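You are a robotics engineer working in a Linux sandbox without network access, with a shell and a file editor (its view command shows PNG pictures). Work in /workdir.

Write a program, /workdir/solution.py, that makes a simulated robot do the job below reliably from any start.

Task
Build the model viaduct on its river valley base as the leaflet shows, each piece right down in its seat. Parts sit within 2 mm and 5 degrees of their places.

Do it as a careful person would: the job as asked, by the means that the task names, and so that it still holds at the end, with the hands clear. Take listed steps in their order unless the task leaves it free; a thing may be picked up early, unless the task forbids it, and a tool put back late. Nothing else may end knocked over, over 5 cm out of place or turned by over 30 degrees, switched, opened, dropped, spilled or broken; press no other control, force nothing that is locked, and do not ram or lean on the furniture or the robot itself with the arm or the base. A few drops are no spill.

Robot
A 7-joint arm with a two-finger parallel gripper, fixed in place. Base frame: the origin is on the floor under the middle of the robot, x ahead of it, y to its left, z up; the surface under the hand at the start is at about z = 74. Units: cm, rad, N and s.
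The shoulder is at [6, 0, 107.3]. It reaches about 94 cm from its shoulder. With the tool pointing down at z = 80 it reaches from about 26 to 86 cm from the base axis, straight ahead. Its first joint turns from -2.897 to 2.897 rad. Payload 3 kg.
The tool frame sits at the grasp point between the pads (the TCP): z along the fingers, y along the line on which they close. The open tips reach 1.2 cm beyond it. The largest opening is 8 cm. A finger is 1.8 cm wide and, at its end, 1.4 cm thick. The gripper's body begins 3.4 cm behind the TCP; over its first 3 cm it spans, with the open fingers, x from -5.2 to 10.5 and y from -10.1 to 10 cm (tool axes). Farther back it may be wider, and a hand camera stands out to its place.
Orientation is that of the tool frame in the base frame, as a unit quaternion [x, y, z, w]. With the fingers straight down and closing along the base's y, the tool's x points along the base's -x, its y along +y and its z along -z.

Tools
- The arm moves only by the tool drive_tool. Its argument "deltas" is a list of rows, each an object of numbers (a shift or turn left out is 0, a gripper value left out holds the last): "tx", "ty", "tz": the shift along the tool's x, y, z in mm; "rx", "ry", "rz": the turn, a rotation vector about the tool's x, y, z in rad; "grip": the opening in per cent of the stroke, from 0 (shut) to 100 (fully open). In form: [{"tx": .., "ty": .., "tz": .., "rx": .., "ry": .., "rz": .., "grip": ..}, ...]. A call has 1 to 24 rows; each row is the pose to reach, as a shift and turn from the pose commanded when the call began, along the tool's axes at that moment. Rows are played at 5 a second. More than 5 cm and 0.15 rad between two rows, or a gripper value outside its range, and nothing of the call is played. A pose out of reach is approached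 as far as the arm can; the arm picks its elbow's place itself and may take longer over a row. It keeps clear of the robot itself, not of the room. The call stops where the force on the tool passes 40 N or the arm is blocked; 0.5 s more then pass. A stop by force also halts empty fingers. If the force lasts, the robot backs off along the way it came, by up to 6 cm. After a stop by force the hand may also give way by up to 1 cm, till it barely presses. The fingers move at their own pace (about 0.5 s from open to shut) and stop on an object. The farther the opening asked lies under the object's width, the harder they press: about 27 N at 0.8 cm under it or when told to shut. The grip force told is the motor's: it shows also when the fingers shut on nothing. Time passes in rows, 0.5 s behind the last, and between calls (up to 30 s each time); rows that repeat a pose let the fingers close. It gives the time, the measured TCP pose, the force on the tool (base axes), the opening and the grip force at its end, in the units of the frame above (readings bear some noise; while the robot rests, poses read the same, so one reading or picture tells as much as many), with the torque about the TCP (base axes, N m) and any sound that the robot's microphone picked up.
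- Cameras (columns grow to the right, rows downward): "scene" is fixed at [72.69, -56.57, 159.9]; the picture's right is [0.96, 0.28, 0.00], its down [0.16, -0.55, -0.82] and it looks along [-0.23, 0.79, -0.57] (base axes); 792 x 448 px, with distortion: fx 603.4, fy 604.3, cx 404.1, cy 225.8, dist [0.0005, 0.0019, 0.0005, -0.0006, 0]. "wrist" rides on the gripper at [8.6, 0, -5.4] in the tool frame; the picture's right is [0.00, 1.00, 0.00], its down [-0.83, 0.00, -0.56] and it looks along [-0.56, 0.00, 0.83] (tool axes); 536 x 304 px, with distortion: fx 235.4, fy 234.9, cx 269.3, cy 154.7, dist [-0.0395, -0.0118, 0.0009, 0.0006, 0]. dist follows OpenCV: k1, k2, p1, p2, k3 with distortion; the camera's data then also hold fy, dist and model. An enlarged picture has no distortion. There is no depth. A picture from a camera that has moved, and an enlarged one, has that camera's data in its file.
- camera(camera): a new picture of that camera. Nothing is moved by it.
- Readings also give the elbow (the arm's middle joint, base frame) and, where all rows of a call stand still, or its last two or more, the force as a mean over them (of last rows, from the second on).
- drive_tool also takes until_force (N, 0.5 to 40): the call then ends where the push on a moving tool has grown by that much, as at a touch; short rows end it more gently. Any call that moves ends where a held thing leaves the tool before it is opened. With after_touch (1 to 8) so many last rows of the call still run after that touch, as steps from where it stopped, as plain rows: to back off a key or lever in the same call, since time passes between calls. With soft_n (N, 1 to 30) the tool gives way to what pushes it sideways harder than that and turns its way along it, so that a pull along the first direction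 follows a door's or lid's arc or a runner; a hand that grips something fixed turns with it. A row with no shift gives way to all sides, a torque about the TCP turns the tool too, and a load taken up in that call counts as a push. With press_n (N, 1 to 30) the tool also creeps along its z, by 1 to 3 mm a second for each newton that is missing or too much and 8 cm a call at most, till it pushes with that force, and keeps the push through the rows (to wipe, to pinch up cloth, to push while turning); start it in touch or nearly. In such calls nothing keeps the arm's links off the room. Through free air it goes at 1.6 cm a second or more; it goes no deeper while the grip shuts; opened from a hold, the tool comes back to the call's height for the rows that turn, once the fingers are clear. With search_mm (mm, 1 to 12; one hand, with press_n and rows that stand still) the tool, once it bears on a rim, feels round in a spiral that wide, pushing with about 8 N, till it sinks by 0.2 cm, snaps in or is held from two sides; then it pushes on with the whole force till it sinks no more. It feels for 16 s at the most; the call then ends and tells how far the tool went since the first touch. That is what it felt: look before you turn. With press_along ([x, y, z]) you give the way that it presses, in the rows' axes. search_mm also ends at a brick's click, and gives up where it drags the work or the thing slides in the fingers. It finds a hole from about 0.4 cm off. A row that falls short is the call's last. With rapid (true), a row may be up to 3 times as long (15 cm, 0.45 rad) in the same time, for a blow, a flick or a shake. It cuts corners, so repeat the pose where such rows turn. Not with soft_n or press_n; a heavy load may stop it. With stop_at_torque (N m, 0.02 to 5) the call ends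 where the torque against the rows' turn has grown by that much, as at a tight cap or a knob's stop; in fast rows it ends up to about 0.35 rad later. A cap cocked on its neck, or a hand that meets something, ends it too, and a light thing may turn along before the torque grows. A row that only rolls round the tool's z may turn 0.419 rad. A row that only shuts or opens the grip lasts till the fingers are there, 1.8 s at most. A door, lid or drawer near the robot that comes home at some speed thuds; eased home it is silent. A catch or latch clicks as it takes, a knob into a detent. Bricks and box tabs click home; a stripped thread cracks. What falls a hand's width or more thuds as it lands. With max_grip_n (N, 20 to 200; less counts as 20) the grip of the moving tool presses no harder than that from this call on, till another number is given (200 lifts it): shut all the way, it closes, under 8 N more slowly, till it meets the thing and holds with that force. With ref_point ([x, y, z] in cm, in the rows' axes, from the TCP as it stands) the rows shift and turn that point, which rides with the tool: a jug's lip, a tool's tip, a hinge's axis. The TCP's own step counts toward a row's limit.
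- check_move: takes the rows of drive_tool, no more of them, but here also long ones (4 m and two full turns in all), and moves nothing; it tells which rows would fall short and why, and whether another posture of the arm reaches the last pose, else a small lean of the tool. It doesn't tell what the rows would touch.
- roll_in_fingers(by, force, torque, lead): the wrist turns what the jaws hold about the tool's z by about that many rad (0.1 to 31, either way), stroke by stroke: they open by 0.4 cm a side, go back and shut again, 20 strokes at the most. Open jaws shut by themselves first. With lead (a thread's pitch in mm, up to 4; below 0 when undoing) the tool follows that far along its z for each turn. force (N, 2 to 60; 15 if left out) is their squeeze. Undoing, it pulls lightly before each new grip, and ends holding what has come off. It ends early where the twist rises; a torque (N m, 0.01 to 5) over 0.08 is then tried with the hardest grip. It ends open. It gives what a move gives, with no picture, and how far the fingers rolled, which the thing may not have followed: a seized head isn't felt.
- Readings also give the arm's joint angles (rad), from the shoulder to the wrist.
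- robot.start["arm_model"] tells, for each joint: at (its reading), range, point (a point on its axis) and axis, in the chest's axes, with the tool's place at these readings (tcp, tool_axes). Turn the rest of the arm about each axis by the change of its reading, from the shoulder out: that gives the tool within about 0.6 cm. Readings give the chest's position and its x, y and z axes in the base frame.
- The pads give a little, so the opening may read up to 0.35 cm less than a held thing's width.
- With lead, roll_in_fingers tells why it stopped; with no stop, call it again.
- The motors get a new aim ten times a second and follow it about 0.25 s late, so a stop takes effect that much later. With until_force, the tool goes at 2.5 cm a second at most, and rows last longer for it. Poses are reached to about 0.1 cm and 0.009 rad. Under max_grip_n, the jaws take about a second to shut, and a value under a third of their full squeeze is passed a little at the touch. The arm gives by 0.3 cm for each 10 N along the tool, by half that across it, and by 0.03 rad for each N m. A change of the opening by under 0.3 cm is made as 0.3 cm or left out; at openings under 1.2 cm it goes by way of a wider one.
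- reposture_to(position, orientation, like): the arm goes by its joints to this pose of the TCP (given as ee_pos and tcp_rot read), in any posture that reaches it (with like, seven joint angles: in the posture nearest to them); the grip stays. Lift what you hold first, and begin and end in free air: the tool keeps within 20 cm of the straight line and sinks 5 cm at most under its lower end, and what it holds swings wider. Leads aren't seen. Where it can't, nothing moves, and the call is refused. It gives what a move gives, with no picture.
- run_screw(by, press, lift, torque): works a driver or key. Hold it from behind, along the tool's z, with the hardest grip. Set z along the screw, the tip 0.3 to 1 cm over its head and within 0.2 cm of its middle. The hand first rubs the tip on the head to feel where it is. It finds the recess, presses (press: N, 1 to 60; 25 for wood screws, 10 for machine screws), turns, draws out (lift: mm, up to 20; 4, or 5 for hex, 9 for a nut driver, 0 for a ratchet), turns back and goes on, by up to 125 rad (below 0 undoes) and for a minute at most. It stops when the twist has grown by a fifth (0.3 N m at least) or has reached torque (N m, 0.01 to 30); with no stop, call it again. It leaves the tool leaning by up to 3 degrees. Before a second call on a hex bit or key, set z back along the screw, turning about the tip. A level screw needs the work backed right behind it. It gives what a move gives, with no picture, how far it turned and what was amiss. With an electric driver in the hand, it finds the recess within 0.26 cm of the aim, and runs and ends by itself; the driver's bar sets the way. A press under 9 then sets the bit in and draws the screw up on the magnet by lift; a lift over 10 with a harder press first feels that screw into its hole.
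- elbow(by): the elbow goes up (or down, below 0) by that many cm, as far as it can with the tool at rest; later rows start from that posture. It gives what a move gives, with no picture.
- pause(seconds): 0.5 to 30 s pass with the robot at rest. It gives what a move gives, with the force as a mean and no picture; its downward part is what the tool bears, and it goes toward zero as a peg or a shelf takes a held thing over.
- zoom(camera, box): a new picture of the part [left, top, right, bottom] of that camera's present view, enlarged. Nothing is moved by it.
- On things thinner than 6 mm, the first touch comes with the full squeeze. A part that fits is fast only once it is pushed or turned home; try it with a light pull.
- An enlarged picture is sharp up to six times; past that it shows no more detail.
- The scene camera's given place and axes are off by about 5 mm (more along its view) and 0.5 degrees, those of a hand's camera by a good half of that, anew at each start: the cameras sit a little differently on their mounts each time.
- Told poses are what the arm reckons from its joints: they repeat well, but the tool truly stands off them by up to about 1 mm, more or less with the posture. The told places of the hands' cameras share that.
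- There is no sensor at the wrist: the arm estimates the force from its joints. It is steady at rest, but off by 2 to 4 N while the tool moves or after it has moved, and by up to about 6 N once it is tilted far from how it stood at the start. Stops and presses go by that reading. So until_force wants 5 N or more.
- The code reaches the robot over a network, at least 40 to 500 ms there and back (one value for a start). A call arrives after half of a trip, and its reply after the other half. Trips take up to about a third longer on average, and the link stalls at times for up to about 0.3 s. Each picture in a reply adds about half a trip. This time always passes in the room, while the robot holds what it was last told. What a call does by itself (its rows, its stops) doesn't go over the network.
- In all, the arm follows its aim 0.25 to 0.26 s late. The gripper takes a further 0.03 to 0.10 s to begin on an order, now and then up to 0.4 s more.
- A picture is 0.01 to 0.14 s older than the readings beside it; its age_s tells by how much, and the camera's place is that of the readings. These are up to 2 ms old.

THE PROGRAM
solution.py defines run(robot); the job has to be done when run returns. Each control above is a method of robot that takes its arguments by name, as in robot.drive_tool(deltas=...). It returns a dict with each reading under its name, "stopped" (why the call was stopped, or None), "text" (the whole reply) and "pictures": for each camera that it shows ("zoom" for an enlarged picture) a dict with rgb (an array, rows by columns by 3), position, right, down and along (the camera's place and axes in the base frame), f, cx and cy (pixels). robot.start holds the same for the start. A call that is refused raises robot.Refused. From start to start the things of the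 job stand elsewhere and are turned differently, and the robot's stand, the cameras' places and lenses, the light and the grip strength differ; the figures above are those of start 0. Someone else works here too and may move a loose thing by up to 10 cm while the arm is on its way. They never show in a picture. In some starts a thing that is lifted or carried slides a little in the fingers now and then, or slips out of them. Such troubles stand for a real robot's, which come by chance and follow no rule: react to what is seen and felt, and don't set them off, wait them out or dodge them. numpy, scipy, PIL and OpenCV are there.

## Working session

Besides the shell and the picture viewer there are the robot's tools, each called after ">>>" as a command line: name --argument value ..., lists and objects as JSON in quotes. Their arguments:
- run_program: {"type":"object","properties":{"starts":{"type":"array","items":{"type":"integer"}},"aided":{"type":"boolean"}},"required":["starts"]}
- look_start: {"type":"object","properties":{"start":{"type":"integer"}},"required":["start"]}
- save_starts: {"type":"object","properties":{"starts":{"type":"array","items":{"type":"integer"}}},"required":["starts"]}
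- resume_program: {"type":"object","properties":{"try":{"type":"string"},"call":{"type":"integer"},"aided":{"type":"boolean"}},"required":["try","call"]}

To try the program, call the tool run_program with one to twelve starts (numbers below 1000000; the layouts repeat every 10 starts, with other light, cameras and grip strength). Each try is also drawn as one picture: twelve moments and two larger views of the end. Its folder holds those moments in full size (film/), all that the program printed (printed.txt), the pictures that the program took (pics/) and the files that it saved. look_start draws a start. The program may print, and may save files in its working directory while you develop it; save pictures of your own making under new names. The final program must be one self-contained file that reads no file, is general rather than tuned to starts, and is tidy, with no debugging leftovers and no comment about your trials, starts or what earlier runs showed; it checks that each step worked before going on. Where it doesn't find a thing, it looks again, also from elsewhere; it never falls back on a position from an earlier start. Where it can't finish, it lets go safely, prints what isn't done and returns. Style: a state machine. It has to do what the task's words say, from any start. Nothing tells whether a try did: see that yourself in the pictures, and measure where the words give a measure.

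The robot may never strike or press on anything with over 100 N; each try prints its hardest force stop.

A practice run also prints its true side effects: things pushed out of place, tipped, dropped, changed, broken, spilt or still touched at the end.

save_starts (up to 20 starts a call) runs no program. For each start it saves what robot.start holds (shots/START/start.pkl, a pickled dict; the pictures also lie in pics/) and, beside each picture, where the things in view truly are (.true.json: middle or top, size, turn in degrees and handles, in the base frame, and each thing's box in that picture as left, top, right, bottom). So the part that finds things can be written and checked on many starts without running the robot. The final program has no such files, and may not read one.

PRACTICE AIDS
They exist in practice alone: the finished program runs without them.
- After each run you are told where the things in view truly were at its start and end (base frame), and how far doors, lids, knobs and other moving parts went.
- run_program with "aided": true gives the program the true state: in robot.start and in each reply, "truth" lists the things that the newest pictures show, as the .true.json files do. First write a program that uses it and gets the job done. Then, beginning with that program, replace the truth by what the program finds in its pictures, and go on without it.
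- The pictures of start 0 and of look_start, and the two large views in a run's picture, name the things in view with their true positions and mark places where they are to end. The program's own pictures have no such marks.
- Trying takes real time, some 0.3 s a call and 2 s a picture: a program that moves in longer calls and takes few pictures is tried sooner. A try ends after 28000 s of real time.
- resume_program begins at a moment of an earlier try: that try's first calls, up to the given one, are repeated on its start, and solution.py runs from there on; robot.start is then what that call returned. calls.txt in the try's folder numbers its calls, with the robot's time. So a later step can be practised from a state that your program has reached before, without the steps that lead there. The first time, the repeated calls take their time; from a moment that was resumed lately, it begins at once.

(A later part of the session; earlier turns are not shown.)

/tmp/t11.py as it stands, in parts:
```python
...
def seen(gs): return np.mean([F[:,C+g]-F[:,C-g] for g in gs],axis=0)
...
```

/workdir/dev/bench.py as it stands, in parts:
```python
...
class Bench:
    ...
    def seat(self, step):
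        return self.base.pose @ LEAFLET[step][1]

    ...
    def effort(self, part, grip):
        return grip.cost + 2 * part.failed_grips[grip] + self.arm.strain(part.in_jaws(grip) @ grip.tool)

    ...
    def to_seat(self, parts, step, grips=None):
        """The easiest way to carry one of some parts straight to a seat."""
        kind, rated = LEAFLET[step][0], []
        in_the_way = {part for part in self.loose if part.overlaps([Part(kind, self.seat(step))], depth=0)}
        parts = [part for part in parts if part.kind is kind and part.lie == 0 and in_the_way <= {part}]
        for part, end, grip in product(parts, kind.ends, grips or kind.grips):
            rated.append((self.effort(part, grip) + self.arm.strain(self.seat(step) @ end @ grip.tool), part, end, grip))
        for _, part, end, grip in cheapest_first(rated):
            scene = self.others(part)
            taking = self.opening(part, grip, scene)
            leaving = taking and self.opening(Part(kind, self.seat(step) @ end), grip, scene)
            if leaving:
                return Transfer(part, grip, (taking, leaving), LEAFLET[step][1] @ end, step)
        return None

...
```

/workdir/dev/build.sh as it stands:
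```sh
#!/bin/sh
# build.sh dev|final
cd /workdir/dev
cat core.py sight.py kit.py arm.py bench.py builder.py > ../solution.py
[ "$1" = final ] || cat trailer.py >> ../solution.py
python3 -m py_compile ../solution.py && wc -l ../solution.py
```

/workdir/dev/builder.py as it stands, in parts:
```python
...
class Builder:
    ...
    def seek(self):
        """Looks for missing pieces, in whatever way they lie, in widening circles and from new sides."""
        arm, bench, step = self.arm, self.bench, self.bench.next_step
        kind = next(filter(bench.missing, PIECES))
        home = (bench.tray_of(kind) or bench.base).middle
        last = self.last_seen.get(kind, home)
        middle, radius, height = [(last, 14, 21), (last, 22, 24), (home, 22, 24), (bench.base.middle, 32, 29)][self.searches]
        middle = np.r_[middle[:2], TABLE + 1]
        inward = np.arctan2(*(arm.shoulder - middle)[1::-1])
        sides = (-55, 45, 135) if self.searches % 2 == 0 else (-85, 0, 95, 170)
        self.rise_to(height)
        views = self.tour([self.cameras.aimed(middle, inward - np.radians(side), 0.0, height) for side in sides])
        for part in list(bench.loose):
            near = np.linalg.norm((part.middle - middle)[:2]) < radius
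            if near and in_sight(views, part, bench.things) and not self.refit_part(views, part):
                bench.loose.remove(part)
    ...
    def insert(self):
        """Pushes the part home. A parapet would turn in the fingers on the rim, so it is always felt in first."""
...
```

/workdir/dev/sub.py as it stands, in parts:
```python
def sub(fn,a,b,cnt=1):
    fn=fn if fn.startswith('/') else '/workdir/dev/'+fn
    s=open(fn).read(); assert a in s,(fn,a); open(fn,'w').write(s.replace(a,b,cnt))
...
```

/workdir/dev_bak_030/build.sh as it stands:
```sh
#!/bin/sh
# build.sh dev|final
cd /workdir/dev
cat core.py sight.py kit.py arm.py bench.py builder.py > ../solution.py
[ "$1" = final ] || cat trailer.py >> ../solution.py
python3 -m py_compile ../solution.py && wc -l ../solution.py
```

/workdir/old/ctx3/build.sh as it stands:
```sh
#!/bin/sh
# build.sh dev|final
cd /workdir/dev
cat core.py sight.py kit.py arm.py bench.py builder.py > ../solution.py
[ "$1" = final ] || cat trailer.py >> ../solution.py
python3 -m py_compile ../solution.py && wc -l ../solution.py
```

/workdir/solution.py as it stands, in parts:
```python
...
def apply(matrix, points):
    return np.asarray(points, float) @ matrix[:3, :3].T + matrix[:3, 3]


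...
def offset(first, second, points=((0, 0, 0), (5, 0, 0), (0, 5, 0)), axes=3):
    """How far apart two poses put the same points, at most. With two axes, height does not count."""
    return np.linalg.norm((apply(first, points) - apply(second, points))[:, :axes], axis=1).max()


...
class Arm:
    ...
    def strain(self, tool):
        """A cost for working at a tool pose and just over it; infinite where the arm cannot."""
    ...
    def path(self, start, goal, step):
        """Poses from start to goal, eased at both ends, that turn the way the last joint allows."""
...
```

```bash
cd /workdir; sed -n 330,620p dev/builder.py; cat dev/trailer.py; cat dev/devhook.py
```

```text
                miss = pose_twist(inverse(arm.tool) @ aim) * (1, 0, 1, 0, 1, 0)
                job.gripped = job.held = twist_pose(miss) @ inverse(job.grip.tool)
                self.carrying = True
                self.measure_held([self.cameras.look("wrist", part.corners)], GRIPPED)
                return self.pull_tray if job.tow else self.carry
            arm.set_opening(job.taking)
        arm.move(self.above(arm.aim, 1.8), 1.5)
        part.failed_grips[job.grip] += 1
        return self.setback(f"the {part.kind.name} could not be gripped", 4, self.select)

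    def pull_tray(self):
        """Draws a tray back from the viaduct by the parapet in the jaws, which is still in its holder."""
        arm, job, start = self.arm, self.job, self.arm.tool
        arm.slide(-2.0 * self.bench.base.pose[:3, 1], 0.3, until_force=10)
        for body in job.tow:
            body.pose = pose((arm.tool - start)[:3, 3] * (1, 1, 0)) @ body.pose
        job.origin, self.bench.pulled = job.part.pose, True
        return self.carry

    def carry(self):
        arm, stopover = self.arm, self.job.step is None
        arrived = arm.slide(UP * 1.5, 0.7) and self.travel(self.above(self.hover(0), 3.0 if stopover else 1.0))
        if self.dropped():
            return self.slipped_out()
        if not arrived:
            return self.setback("the way is blocked", 2, self.carry)
        return self.set_down if stopover else self.align

    def measure_held(self, views, priors=HELD):
        arm, job = self.arm, self.job
        job.part.pose = arm.tool @ job.gripped
        found = refit(views, [job.part], self.bench.things, arm.tool, priors, 0.35)
        job.held = inverse(arm.tool) @ job.part.pose
        if priors is not HELD or offset(job.held, job.gripped) > 0.2:
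            job.gripped = job.held
        return found

    # ---- putting it down

    def over_goal(self, height, aside):
        """The pose that, without any turn, brings the part over its goal; with `aside` None only to the height."""
        arm, held = self.arm, self.job.held
        shift = (self.hover(height, aside or 0) @ held - arm.tool @ held)[:3, 3] * (UP if aside is None else 1)
        return pose(arm.tool[:3, 3] + shift, arm.aim[:3, :3])

    def lower(self, height, aside, step, force, touching=True):
        """Sets the part over its goal, then goes straight down to a height."""
        arm, goal = self.arm, self.over_goal(height, aside)
        over = raised(goal, (arm.aim - goal)[2, 3] - 0.15)
        return arm.follow([over] + arm.path(over, goal, step), None, touching, until_force=force)

    def set_down(self):
        """Stands the part on a tray."""
        job = self.job
        if self.measure_held([self.cameras.look("wrist")]):
            self.arm.move(self.above(self.hover(0), 1.0), 0.5, until_force=8)
        self.lower(0.3, 0, 0.6, 8) and self.lower(-0.8, None, 0.15, 6)
        if self.dropped():
            return self.slipped_out()
        job.part.pose = self.target()
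        job.part.stopovers += 1
        self.last_seen[job.part.kind] = job.part.middle
        return self.shift_grip if job.part.kind is PARAPET and job.part.lie == 0 else self.release

    def shift_grip(self):
        """A parapet would topple off its tongue, so the fingers stay close round it on their way to the next grip."""
        bench, job = self.bench, self.job
        alike = [grip for grip in PARAPET.grips if grip.tool[:3, 1] @ job.grip.tool[:3, 1] > 0]
        onward = bench.to_seat([job.part], bench.next_step, alike)
        if not onward:
            return self.release
        self.arm.set_opening(job.grip.width + 0.6)
        self.job, self.carrying = onward, False
        return self.grasp

    def measure(self):
        """Finds the held part and the model in the same pictures, so that the camera's errors cancel."""
        arm, job = self.arm, self.job
        job.part.pose = arm.tool @ job.held
        views = self.pictures_of(np.vstack([job.part.corners, apply(self.target(), job.part.shape.hull)]))
        return self.refit_model(views, self.target()) & self.measure_held(views)

    def straighten(self, height, aside):
        """Corrects the hand till the part hangs true over its goal."""
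        arm, job = self.arm, self.job
        for _ in range(6):
            aim = self.hover(height, aside)
            askew = pose(job.part.pose[:3, 3], self.target()[:3, :3])
            if (offset(aim @ job.held, job.part.pose, job.part.shape.hull, 2) < 0.3
                    and offset(askew, job.part.pose, job.part.shape.hull) < 0.2
                    and offset(askew, job.part.pose, job.part.kind.foot, 2) < 0.055 + job.part.shape.radius / 300):
                break
            if not arm.nudge(aim, self.bench.base.pose[:3, 0]):
                return False
            self.measure()
        return True

    def descend(self, height, aside):
        """Lowers the part freely to a height and straightens it there. False if it has met something."""
        gripped = self.job.gripped
        if not self.lower(height, aside, 0.45, 9, touching=False):
            return False
        self.measure()
        return self.job.gripped is gripped and self.straighten(height, 0)

    def feel(self, height):
        """Lowers the part just into a narrow place, and feels for the way in if it comes to bear on the rim."""
        self.lower(height, 0, 0.25, 10)
        if self.height_left() > height + 0.15 and not self.dropped():
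            self.arm.feel_down()
        return self.height_left() < height + 0.15

    def align(self):
        """Brings the part down to just over the first narrow place: a gap between two neighbours, or its seat."""
        bench, job = self.bench, self.job
        bench.lay_flat(bench.base.pose)
        if not self.measure():
            return self.look_again("is not to be seen over its seat")
        sides, top = bench.neighbours(job.step)
        between, aside = len(sides) == 2, -0.2 * sum(sides)
        if (self.straighten(job.part.pose[2, 3] - self.target()[2, 3], aside)
                and self.descend(top + 0.4 if between else job.part.kind.entry + 0.6, aside)):
            return self.pass_between if between else self.insert
        return self.back_off

    def pass_between(self):
        """One end of the part dips in between its neighbours with room to spare and is brought up against one of
        them. The other end then has all the play to itself."""
        arm, job = self.arm, self.job
        top = self.bench.neighbours(job.step)[1]
        level, ways = self.over_goal(top, 0), []
        for side in SIDES:
            edge = pose(self.target()[:3, 3], self.bench.base.pose[:3, :3]) @ pose((side * SPAN / 2, 0, top))
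            ways.append([edge @ twist_pose(np.array([side * along, 0, height, 0, side * tilt, 0]))
                         @ inverse(edge) @ level for along, height, tilt in DIP])
        way = max(ways, key=lambda poses: min(arm.posture(place)[0] for place in poses))
        passed = arm.follow(way, touching=True, until_force=10) and self.descend(job.part.kind.entry + 0.5, None)
        return self.insert if passed else self.back_off

    def insert(self):
        """Pushes the part home. A parapet would turn in the fingers on the rim, so it is always felt in first."""
        job = self.job
        if self.height_left() < 0.2:
            self.lower(-0.8, None, 0.2, PUSH)
        elif job.part.kind is not PARAPET and job.part.tries % 2 == 0:
            self.lower(-0.8, 0, 0.2, PUSH)
        elif self.feel(job.part.kind.entry - 0.35):
            self.lower(-0.8, None, 0.2, PUSH)
        return self.release if self.height_left() < 0.2 or self.dropped() else self.back_off

    def back_off(self):
        self.arm.move(self.above(self.arm.aim, 3.0), 1.0)
        self.job.part.tries += 1
        return self.look_again("does not go down into its seat")

    def look_again(self, reason):
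        if self.dropped():
            return self.slipped_out()
        return self.setback(f"the {self.job.part.kind.name} {reason}", 5, self.look_aside)

    def look_aside(self):
        """Looks at the model and the held part from in front of the viaduct.

        A part that no longer sits in the fingers as it was taken is set down and taken anew."""
        job = self.job
        self.travel(raised(pose(-7 * self.bench.base.pose[:3, 1]) @ self.arm.aim, 1))
        if self.dropped():
            return self.slipped_out()
        job.part.pose = self.arm.tool @ job.held
        views = self.pictures_of(job.part.corners)
        self.refit_model(views, self.target(), PUSHED_ASIDE)
        if self.measure_held(views, SHAKEN) and offset(job.held, inverse(job.grip.tool)) < 0.15:
            return self.carry
        return self.put_back

    def put_back(self):
        job = self.job
        job.part.pose = job.origin
        back = self.bench.placing(job.part, [(0, job.grip, job.taking)], job.part.lie, [job.grip])
        job.step, job.goal = None, back.goal if back else job.origin
        return self.carry

    def release(self):
        arm, job = self.arm, self.job
        job.part.pose = self.target()
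        arm.set_opening(job.leaving)
        self.carrying = False
        # A part that has slid may catch on a pad with its ledge, so the hand first sinks to where it took hold.
        taken = job.part.pose @ job.grip.tool
        if (arm.tool - taken)[2, 3] > 0.3:
            arm.slide(UP * (taken - arm.aim)[2, 3], 0.3, until_force=8)
        over = self.above(arm.aim, 1.8)
        aside = pose(-4 * self.bench.base.pose[:3, 1] * (job.part.kind is PARAPET and job.step is not None)) @ over
        arm.follow(arm.path(arm.aim, over, 1.5) + arm.path(over, self.above(aside, 1.8), 2.5))
        return self.verify

    # ---- checking

    def seat_gap(self, views, part, step, patch):
        """How far a patch of a part is from its place in the model; infinite if the part is not to be seen there."""
        bench = self.bench
        bench.lay_flat(bench.base.pose)
        part.pose = bench.seat(step)
        self.refit_model(views, part.pose @ pose(patch.mean(axis=0)))
        part.pose = bench.seat(step)
        if not refit(views, [part], bench.things, part.pose @ pose(patch.mean(axis=0)), SEATED, 0.35):
            return np.inf
        return offset(part.pose, bench.seat(step), patch)

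    def check_seat(self, part, step, views):
        """Enters a part as built if it sits in its seat, looking again from elsewhere while in doubt.

        Gives None in that case, else the state that mends it. The long track is checked at each end."""
        skin, front = part.kind.skin, yaw_of(self.bench.base.pose) - np.pi / 2
        patches = [skin[skin[:, 2] > skin[:, 2].max() - 7]]
        if part.kind is TRACK:
            patches, views = [skin[skin[:, 0] * side > 10] for side in SIDES], None
        for patch in patches:
            points, gaps = apply(self.bench.seat(step), patch), []
            for look in chain([views] if views else [], (self.close_look(points, front + by) for by in (0, 0.7))):
                gaps.append((self.seat_gap(look, part, step, patch), part.pose))
                if gaps[-1][0] < 0.25:
                    break
            else:
                for _, part.pose in cheapest_first(gaps)[:1]:
                    return self.setback(f"the {part.kind.name} is not seated", 3, self.select)
                return self.lose(part, "has left its seat")
        self.bench.enter(part, step)
        return None

    def verify(self):
        job, part = self.job, self.job.part
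        views = None if part.kind is TRACK and job.step else self.pictures_of(part.corners)
        there = not views or self.refit_part(views, part)
        if not there and self.came_along():
            return self.setback(f"the {part.kind.name} clings to the hand", 3, self.carry)
        if job.step is not None:
            return self.check_seat(part, job.step, views) or self.select
        return self.select if there else self.lose(part, "has moved")

    def came_along(self):
        """Shuts the jaws to feel whether the part has clung to a finger. If so, it is held again."""
        self.arm.set_opening(0)
        self.carrying = not self.dropped()
        if not self.carrying:
            self.arm.set_opening(self.job.leaving)
        return self.carrying

    def last_look(self):
        """Makes sure that the pieces which nothing holds down are still in their seats."""
        bench = self.bench
        for x in (-SPAN, 0, SPAN):
            steps = [step for step, (kind, seat) in enumerate(LEAFLET) if kind is PARAPET and seat[0, 3] == x]
            views = self.close_look(np.vstack([bench.built[step].corners for step in steps]),
                                    yaw_of(bench.base.pose) - np.pi / 2)
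            for step in steps:
                bench.loose.append(bench.built.pop(step))
                mend = self.check_seat(bench.loose[-1], step, views)
                if mend:
                    return mend
        self.rise_to(30)
        print("The viaduct is built.")
        return None

    # ---- when all else fails

    def start_afresh(self):
        """Puts down what the hand holds, and has stock taken anew."""
        done = len(self.bench.built)
        self.fresh_starts[done] += 1
        self.setbacks.clear()
        self.surveyed = False
        if not self.carrying:
            return self.select
        return self.put_back if self.fresh_starts[done] <= 3 else self.give_up

    def give_up(self):
        undone = Counter(kind.name for step, (kind, _) in enumerate(LEAFLET) if step not in self.bench.built)
        print("Not done:", ", ".join(f"{count} x {name}" for name, count in undone.items()))
        if self.carrying:
            self.arm.slide(UP * (TABLE - self.arm.aim[2, 3]), 0.4, until_force=8)
            self.arm.set_opening(self.job.taking)
        self.rise_to(30)
        return None


def run(robot):
    Builder(robot).run()


# ================= DEV TRAILER (never part of the final file) =================
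import sys as _sys
_sys.path.insert(0, '/workdir/dev')
import devhook as _devhook
run = _devhook.wrap(globals())
"""dev-only logging: log.txt, overlays in dbg/, pickled views, state snapshots for resume"""
import os, time, json, pickle, types, traceback, io, zlib
import numpy as np, cv2
import tools
class Stop(Exception): pass
def f(a,n=2): return '['+' '.join('%.*f'%(n,x) for x in np.ravel(a))+']'
def wrap(G):
    L=types.SimpleNamespace(**G)
    def run(robot):
        cfg=json.load(open('/workdir/dev/cfg.json'))
        os.makedirs('dbg',exist_ok=True); os.makedirs('snap',exist_ok=True)
        fh=open('log.txt','w'); t0=time.time(); S=types.SimpleNamespace(calls=0,n=0,clock=0,state='',depth=0,notes=[])
        def log(*a): print(*a,file=fh,flush=True)
        statics={}
        for k in [v for v in G.values() if isinstance(v,L.Kind)]+list(L.TRAYS):
            statics['k'+k.name]=k; statics['s'+k.name]=k.shape
            for i,g in enumerate(k.grips): statics['g%s%d'%(k.name,i)]=g
        statics['top']=L.TOP; statics['finger']=L.FINGER; statics['palm']=L.PALM
        for k,v in G.items():
            if isinstance(v,type) and v.__module__==L.Kind.__module__: statics['c'+k]=v
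        class Proxy:
            Refused=robot.Refused; start=robot.start
            def __getattr__(s,name):
                fn=getattr(robot,name)
                def call(**kw):
                    S.calls+=1; r=fn(**kw); S.clock=r.get('clock',S.clock)
                    if name!='zoom' and 'ee_pos' in r:
                        opt={k:v for k,v in kw.items() if k!='deltas'}
                        T=L.pose(r['ee_pos'],L.Rotation.from_quat(r['tcp_rot']).as_matrix())
                        log('   #%d %s n=%d %s -> %s yaw%.1f lean%.1f F%s gap%.2f/%.0f'%(S.calls,name[:5],len(kw.get('deltas',())),opt or '',f(r['ee_pos']),np.degrees(L.yaw_of(T)),np.degrees(np.arccos(min(1,-T[2,2]))),f(r['contact_force'],1),r['finger_gap'],r['gripper_force']),'J'+f(r['joint angles'],1) if cfg.get('joints') else '',('STOP '+str(r['stopped'])) if r['stopped'] else '', ('SOUND '+str(r['sound'])) if r.get('sound') else '')
                        if r['stopped'] or cfg.get('text'): log('      TEXT',r['text'][:260].replace('\n',' | '))
                    return r
                return call
        proxy=Proxy(); statics['robot']=proxy
        names={id(v):k[1:] for k,v in statics.items() if k[0]=='s'}
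        ids={id(v):k for k,v in statics.items()}
        class P(pickle.Pickler):
            def persistent_id(s,o): return ids.get(id(o))
        class U(pickle.Unpickler):
            def persistent_load(s,k): return statics[k]
        def dump(o,path):
            b=io.BytesIO(); P(b).dump(o); open(path,'wb').write(zlib.compress(b.getvalue(),1))
        def slim(v): return dict(rgb=v.rgb.astype(np.uint8),f=v.f,centre=v.centre,pose=v.pose,screens=[('finger' if b.shape is L.FINGER else 'palm' if b.shape is L.PALM else 'link',b.pose) for b in v.screens])
        loc0,search0,cal0=G['locate'],G['search'],G['calibrate']
        def locate(views,group,scene,frame,sigma,*a,**k):
            if S.depth: return loc0(views,group,scene,frame,sigma,*a,**k)
            before=group[0].pose.copy(); t=time.time()
            rec=dict(views=[slim(v) for v in views],scene=[(names[id(b.shape)],b.pose.copy(),b in group) for b in list(scene)+[g for g in group if g not in scene]],frame=frame,sigma=sigma) if cfg.get('record') else None
            q=loc0(views,group,scene,frame,sigma,*a,**k); S.n+=1
            tw=L.pose_twist(L.inverse(frame)@group[0].pose@L.inverse(before)@frame)
            name=names[id(group[0].shape)]+('' if hasattr(group[0],'kind') else '(cam)')
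            log('   L%03d %s q=%.2f d=%s r=%s (%.1fs)'%(S.n,name,q,f(tw[:3]),f(np.degrees(tw[3:]),1),time.time()-t))
            if rec: rec['q']=q; open('dbg/%03d.pkl'%S.n,'wb').write(zlib.compress(pickle.dumps(rec),1))
            if cfg.get('overlay') or q<0.6:
                sc=[b for b in scene if b not in group]+list(group)
                tools.grid([tools.overlay(L,v,sc,1,group,'L%d %s %s %.2f'%(S.n,S.state,name,q)) for v in views],min(2,len(views)),'dbg/%03d.jpg'%S.n)
            return q
        def search(views,kind,scene,spots,*a,**k):
            S.depth+=1; t=time.time()
            try: r=search0(views,kind,scene,spots,*a,**k)
            finally: S.depth-=1
            if 'rests' in k:
                S.n+=1; log('   S%03d'%S.n)
                open('dbg/%03d_search.pkl'%S.n,'wb').write(zlib.compress(pickle.dumps(dict(views=[slim(v) for v in views],scene=[(b.kind.name,b.pose.copy(),b in r) for b in list(scene)+r],ground=spots,kind=kind.name)),1))
                tools.grid([tools.overlay(L,v,list(scene)+r,1,r,'S%d %s'%(S.n,kind.name)) for v in views],2,'dbg/%03d_search.jpg'%S.n)
            log('   search %s spots=%d views=%d (%.1fs):'%(kind.name,sum(map(len,spots.values())),len(views),time.time()-t),' '.join(f(p.pose[:3,3])+'%.1f'%np.degrees(L.yaw_of(p.pose))+('' if p.pose[2,2]>.99 else 'TILT%.0f'%np.degrees(np.arccos(np.clip(p.pose[2,2],-1,1)))) for p in r))
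            return r
        def calibrate(views,bodies,known):
            t=time.time(); S.n+=1
            if cfg.get('record'): open('dbg/%03d_cal.pkl'%S.n,'wb').write(zlib.compress(pickle.dumps(dict(views=[slim(v) for v in views],scene=[(b.kind.name,b.pose.copy(),True) for b in bodies],known=known)),1))
            c=cal0(views,bodies,known); rise=0; tw=L.pose_twist(known@c)
            log('   calibrate %s %s rise %.3f (%.1fs)'%(f(tw[:3],3),f(tw[3:],4),rise,time.time()-t))
            if cfg.get('overlay'): tools.grid([tools.overlay(L,v,bodies,1) for v in views],3,'dbg/%03d_cal.jpg'%S.n)
            return c
        G.update(locate=locate,search=search,calibrate=calibrate)
        B=L.Builder; sb0=B.setback; fo0=L.Arm.follow
        def follow(self,poses,*a,**k):
            r=fo0(self,poses,*a,**k); log('      miss',f(self.tool[:3,3]-poses[-1][:3,3]),f(L.turn_vector(self.tool[:3,:3]@poses[-1][:3,:3].T)*1000,0)) if len(poses) else 0; return r
        L.Arm.follow=follow
        def setback(self,reason,*a,**k):
            log('!! SETBACK',reason); S.notes.append('%d:%s'%(len(self.bench.built),reason)); return sb0(self,reason,*a,**k)
        B.setback=setback
        try:
            if cfg.get('resume'):
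                b=B.__new__(B); d,name=U(io.BytesIO(zlib.decompress(open(cfg['resume'],'rb').read()))).load(); b.__dict__.update(d)
                [b.__dict__.setdefault(k,v) for k,v in dict(last_seen={},surveyed=True,door_known=False,fresh_starts=L.Counter()).items()]; b.bench.__dict__.setdefault('pulled',False); b.job and b.job.__dict__.setdefault('tow',[]); [p.__dict__.setdefault(k,v) for p in b.bench.things for k,v in dict(stopovers=0,tries=0,failed_grips=L.Counter()).items()]; b.job and [b.job.__dict__.setdefault(k,v) for k,v in dict(tries=0,gripped=b.job.held,origin=b.job.part.pose).items()]
                state=getattr(b,cfg.get('resume_state') or name); S.calls=int(os.path.basename(cfg['resume']).split('_')[0])
            else:
                b=B(proxy); state=b.first_state() if hasattr(b,'first_state') else b.find_base
                for fr in b.cameras.frames.values(): fr.rgb=None
            while state:
                S.state=state.__name__; j=b.job
                log('%s  [built %d, clock %.0f, real %.0f, call %d]'%(S.state.upper(),len(b.bench.built),S.clock,time.time()-t0,S.calls),
                    '%s step %s at %s lean %.0f open %s'%(j.part.kind.name,j.step,f(j.part.pose[:3,3]),np.degrees(np.arccos(-j.grip.tool[2,2])),f([j.taking,j.leaving],1)) if j and S.state=='approach' else '')
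                if S.state in cfg.get('snap',['select','align']): dump((b.__dict__,S.state),'snap/%04d_%s.pkl'%(S.calls,S.state))
                if S.state=='select' and len(b.bench.built)>=cfg.get('stop_built',99): break
                if len(S.notes)>cfg.get('max_setbacks',99): break
                if 'hook' in cfg:
                    import importlib; state=importlib.import_module(cfg['hook']).before(L,b,state,S,log,cfg) or state
                state=b.advance(state) if hasattr(b,'advance') else state()
            print('built %d calls %d clock %.0f real %.0f'%(len(b.bench.built),S.calls,S.clock,time.time()-t0),'; '.join(S.notes)[:600])
        except Exception:
            log(traceback.format_exc()); print(traceback.format_exc()[-900:])
        finally:
            G.update(locate=loc0,search=search0,calibrate=cal0); B.setback=sb0; L.Arm.follow=fo0; fh.close()
    return run
```

```bash
cd /workdir; cat dev/tools.py; cat dev/q.py; cat dev/cfg.sh; grep -n "LAST_LOOK" -A70 runs/036_start58/log.txt | grep -v miss | cut -c1-150 | head -60
```

```text
"""dev-only drawing helpers; takes the module namespace of the built program"""
import numpy as np, cv2, pickle, os, time, types
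def load(parts=('core','sight','kit','arm','bench','builder')):
    m=types.ModuleType('lib')
    src=''.join(open('/workdir/dev/%s.py'%p).read() for p in parts)
    open('/tmp/lib_built.py','w').write(src)
    exec(compile(src,'/tmp/lib_built.py','exec'),m.__dict__)
    return m
def overlay(L,view,bodies,scale=2,group=None,text=None):
    R=L.Rendering(view,bodies)
    im=cv2.resize(view.rgb.astype(np.uint8),None,fx=scale,fy=scale,interpolation=cv2.INTER_CUBIC)
    group=[b for b in (group if group is not None else bodies) if b in R.first]
    if group:
        E=L.Edges(R,group)
        if len(E.points):
            s,w=L.nearest_steps(E.read(4),np.zeros(len(E.points)),1.6)
            for p,n,ww,tr in zip(view.project(E.points),E.normal,w/E.trust,E.trust):
                t=np.array([-n[1],n[0]])*3.5; f=lambda q:tuple(np.round(((q+.5)*scale-.5)*16).astype(int).tolist())
                cv2.line(im,f(p-t),f(p+t),((0,255,255) if tr==1 else (0,255,0)) if ww>.3 else ((255,0,0) if tr==1 else (255,0,255)),1,cv2.LINE_AA,4)
    if text: cv2.putText(im,text,(4,14),cv2.FONT_HERSHEY_SIMPLEX,.45,(0,0,0),3,cv2.LINE_AA); cv2.putText(im,text,(4,14),cv2.FONT_HERSHEY_SIMPLEX,.45,(255,255,0),1,cv2.LINE_AA)
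    return im
def grid(ims,cols,out):
    h=max(i.shape[0] for i in ims);w=max(i.shape[1] for i in ims)
    W=np.zeros((h*((len(ims)+cols-1)//cols),w*cols,3),np.uint8)
    for k,i in enumerate(ims): W[k//cols*h:k//cols*h+i.shape[0],k%cols*w:k%cols*w+i.shape[1]]=i
    cv2.imwrite(out,W[...,::-1])
def toview(L,p,corr=np.eye(4)):
    rgb=p['rgb']
    if p.get('dist') is not None and np.any(p['dist']):
        K=np.array([[p['f'],0,p['cx']-.5],[0,p.get('fy',p['f']),p['cy']-.5],[0,0,1]]); K2=K.copy(); K2[1,1]=p['f']
        rgb=cv2.undistort(rgb,K,np.array(p['dist'],float),None,K2)
    return L.View(rgb,p['f'],(p['cx']-.5,p['cy']-.5),L.camera_pose(p)@corr)
import zlib
def kinds(L): return {k.name:k for k in [v for v in L.__dict__.values() if isinstance(v,L.Kind)]+list(L.TRAYS)}
def unslim(L,d):
    v=L.View(d['rgb'],d['f'],d['centre'],d['pose'].copy()); v.screens=[L.Body(L.FINGER if n=='finger' else L.PALM,p) for n,p in d['screens']]; return v
def record(L,path):
    r=pickle.loads(zlib.decompress(open(path,'rb').read())); K=kinds(L)
    views=[unslim(L,v) for v in r['views']]; scene=[L.Part(K[n],p.copy()) for n,p,g in r['scene']]
    return views,scene,[b for b,e in zip(scene,r['scene']) if e[2]],r
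def f(a,n=2): return '['+' '.join('%.*f'%(n,x) for x in np.ravel(a))+']'
import re,sys
# q.py RUN built_from n_lines [skip] : very compact log; of each run of L lines on one kind only the first and the best
L=[l for l in open('/workdir/runs/%s/log.txt'%sys.argv[1]).read().split('\n') if ' miss ' not in l and 'TEXT' not in l]
key=sys.argv[2]; key='built %s,'%key if key.isdigit() else key
i=next(k for k,l in enumerate(L) if key in l); out=[]; grp=[]
def flush():
    if grp:
        q=[float(re.search(r'q=(\S+)',g).group(1)) for g in grp]; b=max(range(len(q)),key=lambda k:q[k]+ (0.05 if k<2 else 0))
        out.append(grp[0]+('' if len(grp)==1 else ' (+%d, best %.2f%s)'%(len(grp)-1,q[b],'' if b<2 else ' after'+grp[b-b%2][grp[b-b%2].index(' d='):]))); grp.clear()
for l in L[i:]:
    l=re.sub(r' J\[.*?\]','',l); l=re.sub(r' \(\d+\.\ds\)','',l); l=re.sub(r"\{'until_force': (\S+)\}",r'uf\1',l); l=re.sub(r"\{'press_n.*?\}",'SPIRAL',l)
    l=re.sub(r'  \[built (\d+), clock (\d+), real \d+, call \d+\]',r' b\1',l).replace(' drive ',' ').replace('stopped in row','row').replace('0.00','0').replace('-0 ','0 ')
    m=re.match(r'   L\d+ (.*) q=',l)
    if m:
        if grp and re.match(r'   L\d+ (.*) q=',grp[0]).group(1)!=m.group(1): flush()
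        grp.append(l); continue
    flush(); out.append(l[:135])
flush(); s=int(sys.argv[4]) if len(sys.argv)>4 else 0
print('\n'.join(out[s:s+int(sys.argv[3])]))
#!/bin/sh
# cfg.sh [RUN SNAP] [extra json]
if [ $# -ge 2 ]; then R="\"resume\":\"$(ls /workdir/runs/$1/snap/$(printf %04d $2)_*.pkl | head -1)\","; X=$3; else R=""; X=$1; fi
echo "{${R}${X:+$X,}\"overlay\":0,\"record\":1,\"joints\":1,\"max_setbacks\":14}" > /workdir/dev/cfg.json; cat /workdir/dev/cfg.json; sh /workdir/dev/build.sh dev
513:LAST_LOOK  [built 17, clock 773, real 544, call 413] 
514-   #414 drive n=8  -> [38.02 66.75 96.37] yaw-132.4 lean11.3 F[1.0 0.6 -1.0] gap5.55/0 J[0.8 0.6 0.4 1.5 -0.4 0.9 0.5]  
516-   L222 base q=0.48 d=[0.04 -0.04 0.03] r=[0.2 0.1 0.1] (0.2s)
517-   L223 base q=0.49 d=[0.00 -0.00 0.00] r=[0.0 0.0 0.0] (0.2s)
518-   L224 base q=0.49 d=[0.04 -0.05 0.03] r=[0.2 0.1 0.1] (0.3s)
519-   L225 base q=0.49 d=[0.00 -0.00 0.00] r=[0.0 0.0 -0.0] (0.2s)
520-   L226 parapet q=0.62 d=[0.03 -0.03 -0.01] r=[0.5 -0.1 0.1] (0.1s)
521-   L227 parapet q=0.62 d=[0.00 -0.01 0.01] r=[0.1 -0.0 0.0] (0.1s)
522-   L228 base q=0.55 d=[0.01 -0.04 -0.02] r=[-0.2 0.0 0.0] (0.2s)
523-   L229 base q=0.55 d=[-0.00 0.00 0.00] r=[-0.0 0.0 0.0] (0.2s)
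524-   L230 base q=0.55 d=[0.01 -0.04 -0.02] r=[-0.2 0.0 0.0] (0.2s)
525-   L231 base q=0.55 d=[-0.00 0.00 0.00] r=[-0.0 0.0 0.0] (0.2s)
526-   L232 parapet q=0.39 d=[0.05 0.01 -0.06] r=[0.5 -0.2 -0.4] (0.1s)
527-   L233 parapet q=0.52 d=[0.06 -0.07 -0.15] r=[0.1 -0.1 -0.1] (0.1s)
528-   L234 parapet q=0.30 d=[0.08 0.02 -0.02] r=[2.3 0.2 -0.1] (0.1s)
529-   L235 parapet q=0.55 d=[0.00 -0.01 0.01] r=[-0.1 -0.0 -0.0] (0.1s)
530-   #417 drive n=3  -> [36.33 64.93 96.48] yaw-132.5 lean11.4 F[1.4 1.2 -1.1] gap5.55/0 J[0.8 0.6 0.4 1.6 -0.4 0.8 0.5]  
532-   L236 base q=0.59 d=[-0.01 0.05 -0.04] r=[0.0 0.0 -0.0] (0.2s)
533-   L237 base q=0.58 d=[-0.00 0.00 -0.00] r=[0.0 -0.0 -0.0] (0.2s)
534-   L238 base q=0.59 d=[-0.01 0.05 -0.04] r=[0.0 0.0 -0.0] (0.2s)
535-   L239 base q=0.59 d=[-0.00 0.00 -0.00] r=[0.0 -0.0 -0.0] (0.2s)
536-   L240 parapet q=0.59 d=[0.05 0.09 -0.07] r=[1.6 0.1 -0.2] (0.1s)
537-   L241 parapet q=0.55 d=[0.05 -0.08 -0.18] r=[0.1 -0.0 -0.1] (0.1s)
538-   L242 parapet q=0.28 d=[-0.26 0.11 -0.40] r=[-1.2 0.2 -0.0] (0.1s)
539-   L243 parapet q=0.44 d=[-0.00 0.00 -0.00] r=[-0.0 0.0 -0.0] (0.1s)
540-   #420 drive n=9  -> [36.45 64.80 96.42] yaw-92.6 lean11.6 F[1.5 1.5 -1.0] gap5.55/0 J[0.6 0.6 0.6 1.6 -0.3 0.8 -0.2]  
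542-   L244 base q=0.57 d=[-0.02 0.02 -0.00] r=[-0.0 -0.1 -0.1] (0.2s)
543-   L245 base q=0.56 d=[-0.01 0.00 -0.00] r=[-0.0 -0.0 -0.0] (0.2s)
544-   L246 base q=0.57 d=[-0.02 0.02 -0.00] r=[-0.0 -0.1 -0.2] (0.2s)
545-   L247 base q=0.57 d=[-0.01 0.00 -0.00] r=[-0.0 -0.0 -0.0] (0.2s)
546-   L248 parapet q=0.53 d=[0.05 0.02 -0.07] r=[0.4 -0.2 -0.4] (0.1s)
547-   L249 parapet q=0.58 d=[0.01 0.01 -0.01] r=[0.1 -0.1 -0.1] (0.1s)
548-   L250 parapet q=0.34 d=[0.13 0.04 -0.05] r=[2.0 0.5 0.2] (0.1s)
549-   L251 parapet q=0.55 d=[0.00 -0.00 0.00] r=[-0.0 -0.0 -0.0] (0.1s)
550-   #423 drive n=10  -> [45.94 59.31 96.32] yaw-132.8 lean11.4 F[0.2 1.1 -1.3] gap5.55/0 J[0.7 0.6 0.4 1.7 -0.3 0.8 0.4]  
552-   L252 base q=0.49 d=[-0.01 -0.03 0.01] r=[0.3 -0.0 0.2] (0.2s)
553-   L253 base q=0.49 d=[-0.00 -0.00 0.01] r=[0.0 -0.0 0.0] (0.2s)
554-   L254 base q=0.49 d=[-0.01 -0.03 0.01] r=[0.3 -0.0 0.2] (0.2s)
555-   L255 base q=0.49 d=[-0.00 -0.00 0.01] r=[0.0 -0.0 0.0] (0.2s)
556-   L256 parapet q=0.59 d=[-0.00 -0.04 -0.01] r=[0.3 0.0 -0.0] (0.1s)
557-   L257 parapet q=0.60 d=[0.00 -0.01 0.01] r=[0.1 0.0 0.0] (0.1s)
558-   L258 parapet q=0.61 d=[-0.09 -0.07 0.03] r=[1.0 0.3 0.3] (0.1s)
559-   L259 parapet q=0.60 d=[-0.00 -0.00 0.00] r=[0.0 0.0 0.0] (0.1s)
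560-   L260 base q=0.52 d=[0.01 -0.07 -0.03] r=[-0.1 0.0 0.0] (0.2s)
561-   L261 base q=0.52 d=[0.00 -0.00 0.00] r=[-0.0 0.0 0.0] (0.2s)
562-   L262 base q=0.52 d=[0.02 -0.07 -0.03] r=[-0.1 0.1 0.0] (0.2s)
563-   L263 base q=0.52 d=[0.00 -0.00 0.00] r=[-0.0 0.0 0.0] (0.2s)
564-   L264 parapet q=0.50 d=[0.03 0.06 -0.09] r=[1.1 -0.2 -0.1] (0.1s)
565-   L265 parapet q=0.31 d=[0.01 -0.09 -0.13] r=[0.1 -0.0 0.0] (0.1s)
566-   L266 parapet q=0.31 d=[0.06 0.07 -0.11] r=[0.9 -0.0 0.1] (0.1s)
567-   L267 parapet q=0.32 d=[0.02 -0.09 -0.13] r=[0.1 -0.0 -0.0] (0.1s)
568-   #426 drive n=3  -> [44.27 57.53 96.46] yaw-132.8 lean11.4 F[1.4 1.2 -0.2] gap5.55/0 J[0.6 0.5 0.4 1.8 -0.3 0.7 0.4]  
570-   L268 base q=0.54 d=[0.01 0.06 -0.01] r=[-0.0 0.0 -0.0] (0.2s)
571-   L269 base q=0.54 d=[-0.00 0.00 -0.00] r=[-0.0 0.0 -0.0] (0.2s)
572-   L270 base q=0.54 d=[0.01 0.06 -0.01] r=[-0.0 0.0 -0.0] (0.2s)
573-   L271 base q=0.54 d=[-0.00 0.00 -0.00] r=[-0.0 0.0 -0.0] (0.2s)
574-   L272 parapet q=0.59 d=[0.05 0.08 -0.06] r=[1.3 -0.1 -0.0] (0.1s)
575-   L273 parapet q=0.51 d=[0.03 -0.08 -0.18] r=[0.1 -0.0 -0.0] (0.1s)
576-   L274 parapet q=0.28 d=[0.07 -0.17 -0.13] r=[-0.3 -0.2 -0.0] (0.1s)
577-   L275 parapet q=0.32 d=[-0.00 -0.00 -0.00] r=[-0.0 -0.0 0.0] (0.1s)
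```

```bash
cd /workdir; cat dev/sub.py; python3 - <<'E'
import sys; sys.path.insert(0,'dev')
from sub import sub
sub('builder.py','''        """How far a patch of a part is from its place in the model; infinite if the part is not to be seen there."""
''','''        """How far a patch of a part is beside or over its place in the model; infinite if it is not to be seen."""
''')
sub('builder.py','''        return offset(part.pose, bench.seat(step), patch)
''','''        shifts = apply(part.pose, patch) - apply(bench.seat(step), patch)
        return np.linalg.norm(np.maximum(shifts, (-np.inf, -np.inf, 0)), axis=1).max()
''')
sub('builder.py','''        middle, radius, height = [(last, 14, 21), (last, 22, 24), (home, 22, 24), (bench.base.middle, 32, 29)][self.searches]
''','''        circles = [(last, 14, 21), (last, 22, 24), (home, 22, 24), (bench.base.middle, 32, 29)]
        middle, radius, height = circles[self.searches]
''')
sub('bench.py','''            rated.append((self.effort(part, grip) + self.arm.strain(self.seat(step) @ end @ grip.tool), part, end, grip))
''','''            cost = self.effort(part, grip) + self.arm.strain(self.seat(step) @ end @ grip.tool)
            rated.append((cost, part, end, grip))
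''')
E
sh dev/cfg.sh 030_start58 231 '"stop_built":13'; awk 'length>120{print FILENAME": "FNR}' solution.py
```

```text
def sub(fn,a,b,cnt=1):
    fn=fn if fn.startswith('/') else '/workdir/dev/'+fn
    s=open(fn).read(); assert a in s,(fn,a); open(fn,'w').write(s.replace(a,b,cnt))
def cut(fn,a,b,new):
    fn='/workdir/dev/'+fn; s=open(fn).read(); i=s.index(a); j=s.index(b,i) if b else len(s); open(fn,'w').write(s[:i]+new+s[j:])
{"resume":"/workdir/runs/030_start58/snap/0231_select.pkl","stop_built":13,"overlay":0,"record":1,"joints":1,"max_setbacks":14}
1935 ../solution.py
```

>>> resume_program --try "030_start58" --call 231

```text
start 58: the program ran to its end; ended at 533 s after 61 calls; force stops 0; side effects: none; picture: runs/037_start58/film.png
truly, at the start (base frame, cm): river valley base middle [44.8, 58.1, 76.2], turned -43.0 degrees; pier footing middle [51.8, 24.3, 76.1], turned -44.0 degrees; viaduct pier middle [60.3, 30.4, 77.6], turned -44.0 degrees; viaduct abutment middle [66.7, 38.1, 81.9], turned -44.0 degrees; pier footing middle [56.3, 20.0, 76.1], turned -44.0 degrees; viaduct pier middle [66.1, 24.8, 77.6], turned -44.0 degrees; viaduct abutment middle [73.3, 31.8, 81.9], turned -44.0 degrees; viaduct arch middle [4.8, 70.7, 77.9], turned -50.0 degrees; viaduct arch middle [12.8, 77.4, 77.9], turned -50.0 degrees; viaduct arch middle [20.8, 84.1, 77.9], turned -50.0 degrees; ballasted track middle [28.9, 44.8, 75.2], turned -45.0 degrees; brick parapet middle [22.6, 58.3, 76.0], turned -45.0 degrees; brick parapet middle [32.6, 48.5, 76.0], turned -45.0 degrees; brick parapet middle [42.6, 38.6, 76.0], turned -45.0 degrees; brick parapet middle [25.1, 60.8, 76.0], turned -45.0 degrees; brick parapet middle [35.1, 51.0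, 76.0], turned -45.0 degrees
truly, at the end (base frame, cm): river valley base middle [44.8, 58.1, 76.2], turned -43.0 degrees; pier footing middle [42.2, 63.2, 76.9], turned -43.0 degrees; viaduct abutment middle [33.4, 71.3, 84.9], turned 137.0 degrees; pier footing middle [50.1, 55.9, 76.9], turned -43.0 degrees; viaduct arch middle [38.2, 66.9, 86.4], turned -43.0 degrees; viaduct arch middle [54.1, 52.2, 86.4], turned -42.0 degrees; viaduct arch middle [46.1, 59.6, 86.4], turned -43.0 degrees; ballasted track middle [46.2, 59.5, 90.3], turned -43.0 degrees; brick parapet middle [55.6, 53.9, 90.5], turned -42.0 degrees; brick parapet middle [39.8, 68.5, 90.5], turned -43.0 degrees; brick parapet middle [41.3, 37.4, 76.0], turned -45.0 degrees; brick parapet middle [47.7, 61.3, 90.5], turned -43.0 degrees; brick parapet middle [33.9, 49.7, 76.0], turned -45.0 degrees; brick parapet middle [43.8, 40.0, 76.0], turned -45.0 degrees; lineside hut middle [61.0, 15.5, 76.2], turned -44.0 degrees; parapet board middle [30.5, 46.3, 74.6], turned -45.0 degrees
built 13 calls 292 clock 532 real 177
```

```bash
cd /workdir; python3 dev/q.py 037_start58 10 30
```

```text
SELECT b10 
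APPROACH b10 parapet step 10 at [32.55 48.43 75.18] lean 0 open [2.4 2.4]
   #232 n=24  -> [32.60 48.43 84.15] yaw-44.6 lean0.2 F[0.2 1.0 0.5] gap2.36/0  
   #233 n=2  -> [32.55 48.41 80.39] yaw-44.5 lean0.1 F[0.6 -0.3 -0.6] gap2.36/0  
   L001 parapet q=0.64 d=[-0.09 0.04 0] r=[-0.0 -0.0 0.1] (+1, best 0.72)
GRASP b10 
   #235 n=7 uf8 -> [32.56 48.52 77.87] yaw-44.5 lean0.1 F[0.8 1.5 -0.5] gap2.36/0  
   #236 n=2  -> [32.56 48.51 77.88] yaw-44.5 lean0.1 F[0.8 1.6 -0.4] gap0.54/26  
   L003 parapet q=0.60 d=[0.02 -0.03 -0] r=[-0.1 -0.0 0.0] (+1, best 0.64)
PULL_TRAY b10 
   #238 n=9 uf10 -> [31.21 47.04 77.90] yaw-44.5 lean0.1 F[2.4 2.7 -0.6] gap0.53/26  
CARRY b10 
   #239 n=3  -> [31.16 46.98 79.34] yaw-44.5 lean0.1 F[1.1 1.0 -1.1] gap0.53/26  
   #240 n=17  -> [39.66 68.58 96.48] yaw-42.7 lean0.5 F[1.0 1.7 -1.8] gap0.53/26  
ALIGN b10 
   L005 base q=0.76 d=[0.02 0.07 0.04] r=[0.0 -0.0 -0.3]
   L006 parapet q=0.62 d=[0 0 -0.03] r=[-0.1 -0.0 0.0] (+1, best 0.64)
   #243 n=9 uf9 -> [39.90 68.47 93.59] yaw-42.7 lean0.5 F[-0.1 0.9 -1.0] gap0.53/26  
   L008 base q=0.69 d=[0 0.01 0.02] r=[-0.0 0.0 0.0] (+1, best 0.69)
   L010 parapet q=0.52 d=[0 0 -0.01] r=[-0.1 -0.0 -0.0] (+7, best 0.52)
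INSERT b10 
   #246 n=5 uf10 -> [39.63 68.62 92.63] yaw-42.7 lean0.3 F[-0.2 0.5 -1.1] gap0.53/26  
   #247 n=7 uf14.0 -> [39.68 68.67 92.32] yaw-42.3 lean0.3 F[0.4 0.3 8.7] gap0.53/26  
RELEASE b10 
   #248 n=2  -> [39.68 68.65 92.32] yaw-42.3 lean0.2 F[0.3 1.1 -1.2] gap2.43/0  
   #249 n=6  -> [36.96 65.72 94.94] yaw-42.3 lean0.2 F[0.6 1.3 -1.6] gap2.43/0  
VERIFY b10 
   L018 parapet q=0.55 d=[-0.09 -0.01 -0] r=[0.0 -0.0 -0.1] (+3, best 0.55)
   L022 base q=0.73 d=[-0.02 -0.01 0.02] r=[-0.0 -0.0 -0.0]
   L023 parapet q=0.49 d=[-0.07 0 0.01] r=[-0.1 -0.0 -0.2] (+3, best 0.65 after d=[-0.09 0.07 -0.13] r=[0.1 -0.9 -0.6])
```

```bash
cd /workdir; sh dev/cfg.sh; df -h . | tail -1; du -sh runs
```

```text
{"overlay":0,"record":1,"joints":1,"max_setbacks":14}
1935 ../solution.py
/dev/vda        252G   11G   71G  13% /
8.7G	runs
```

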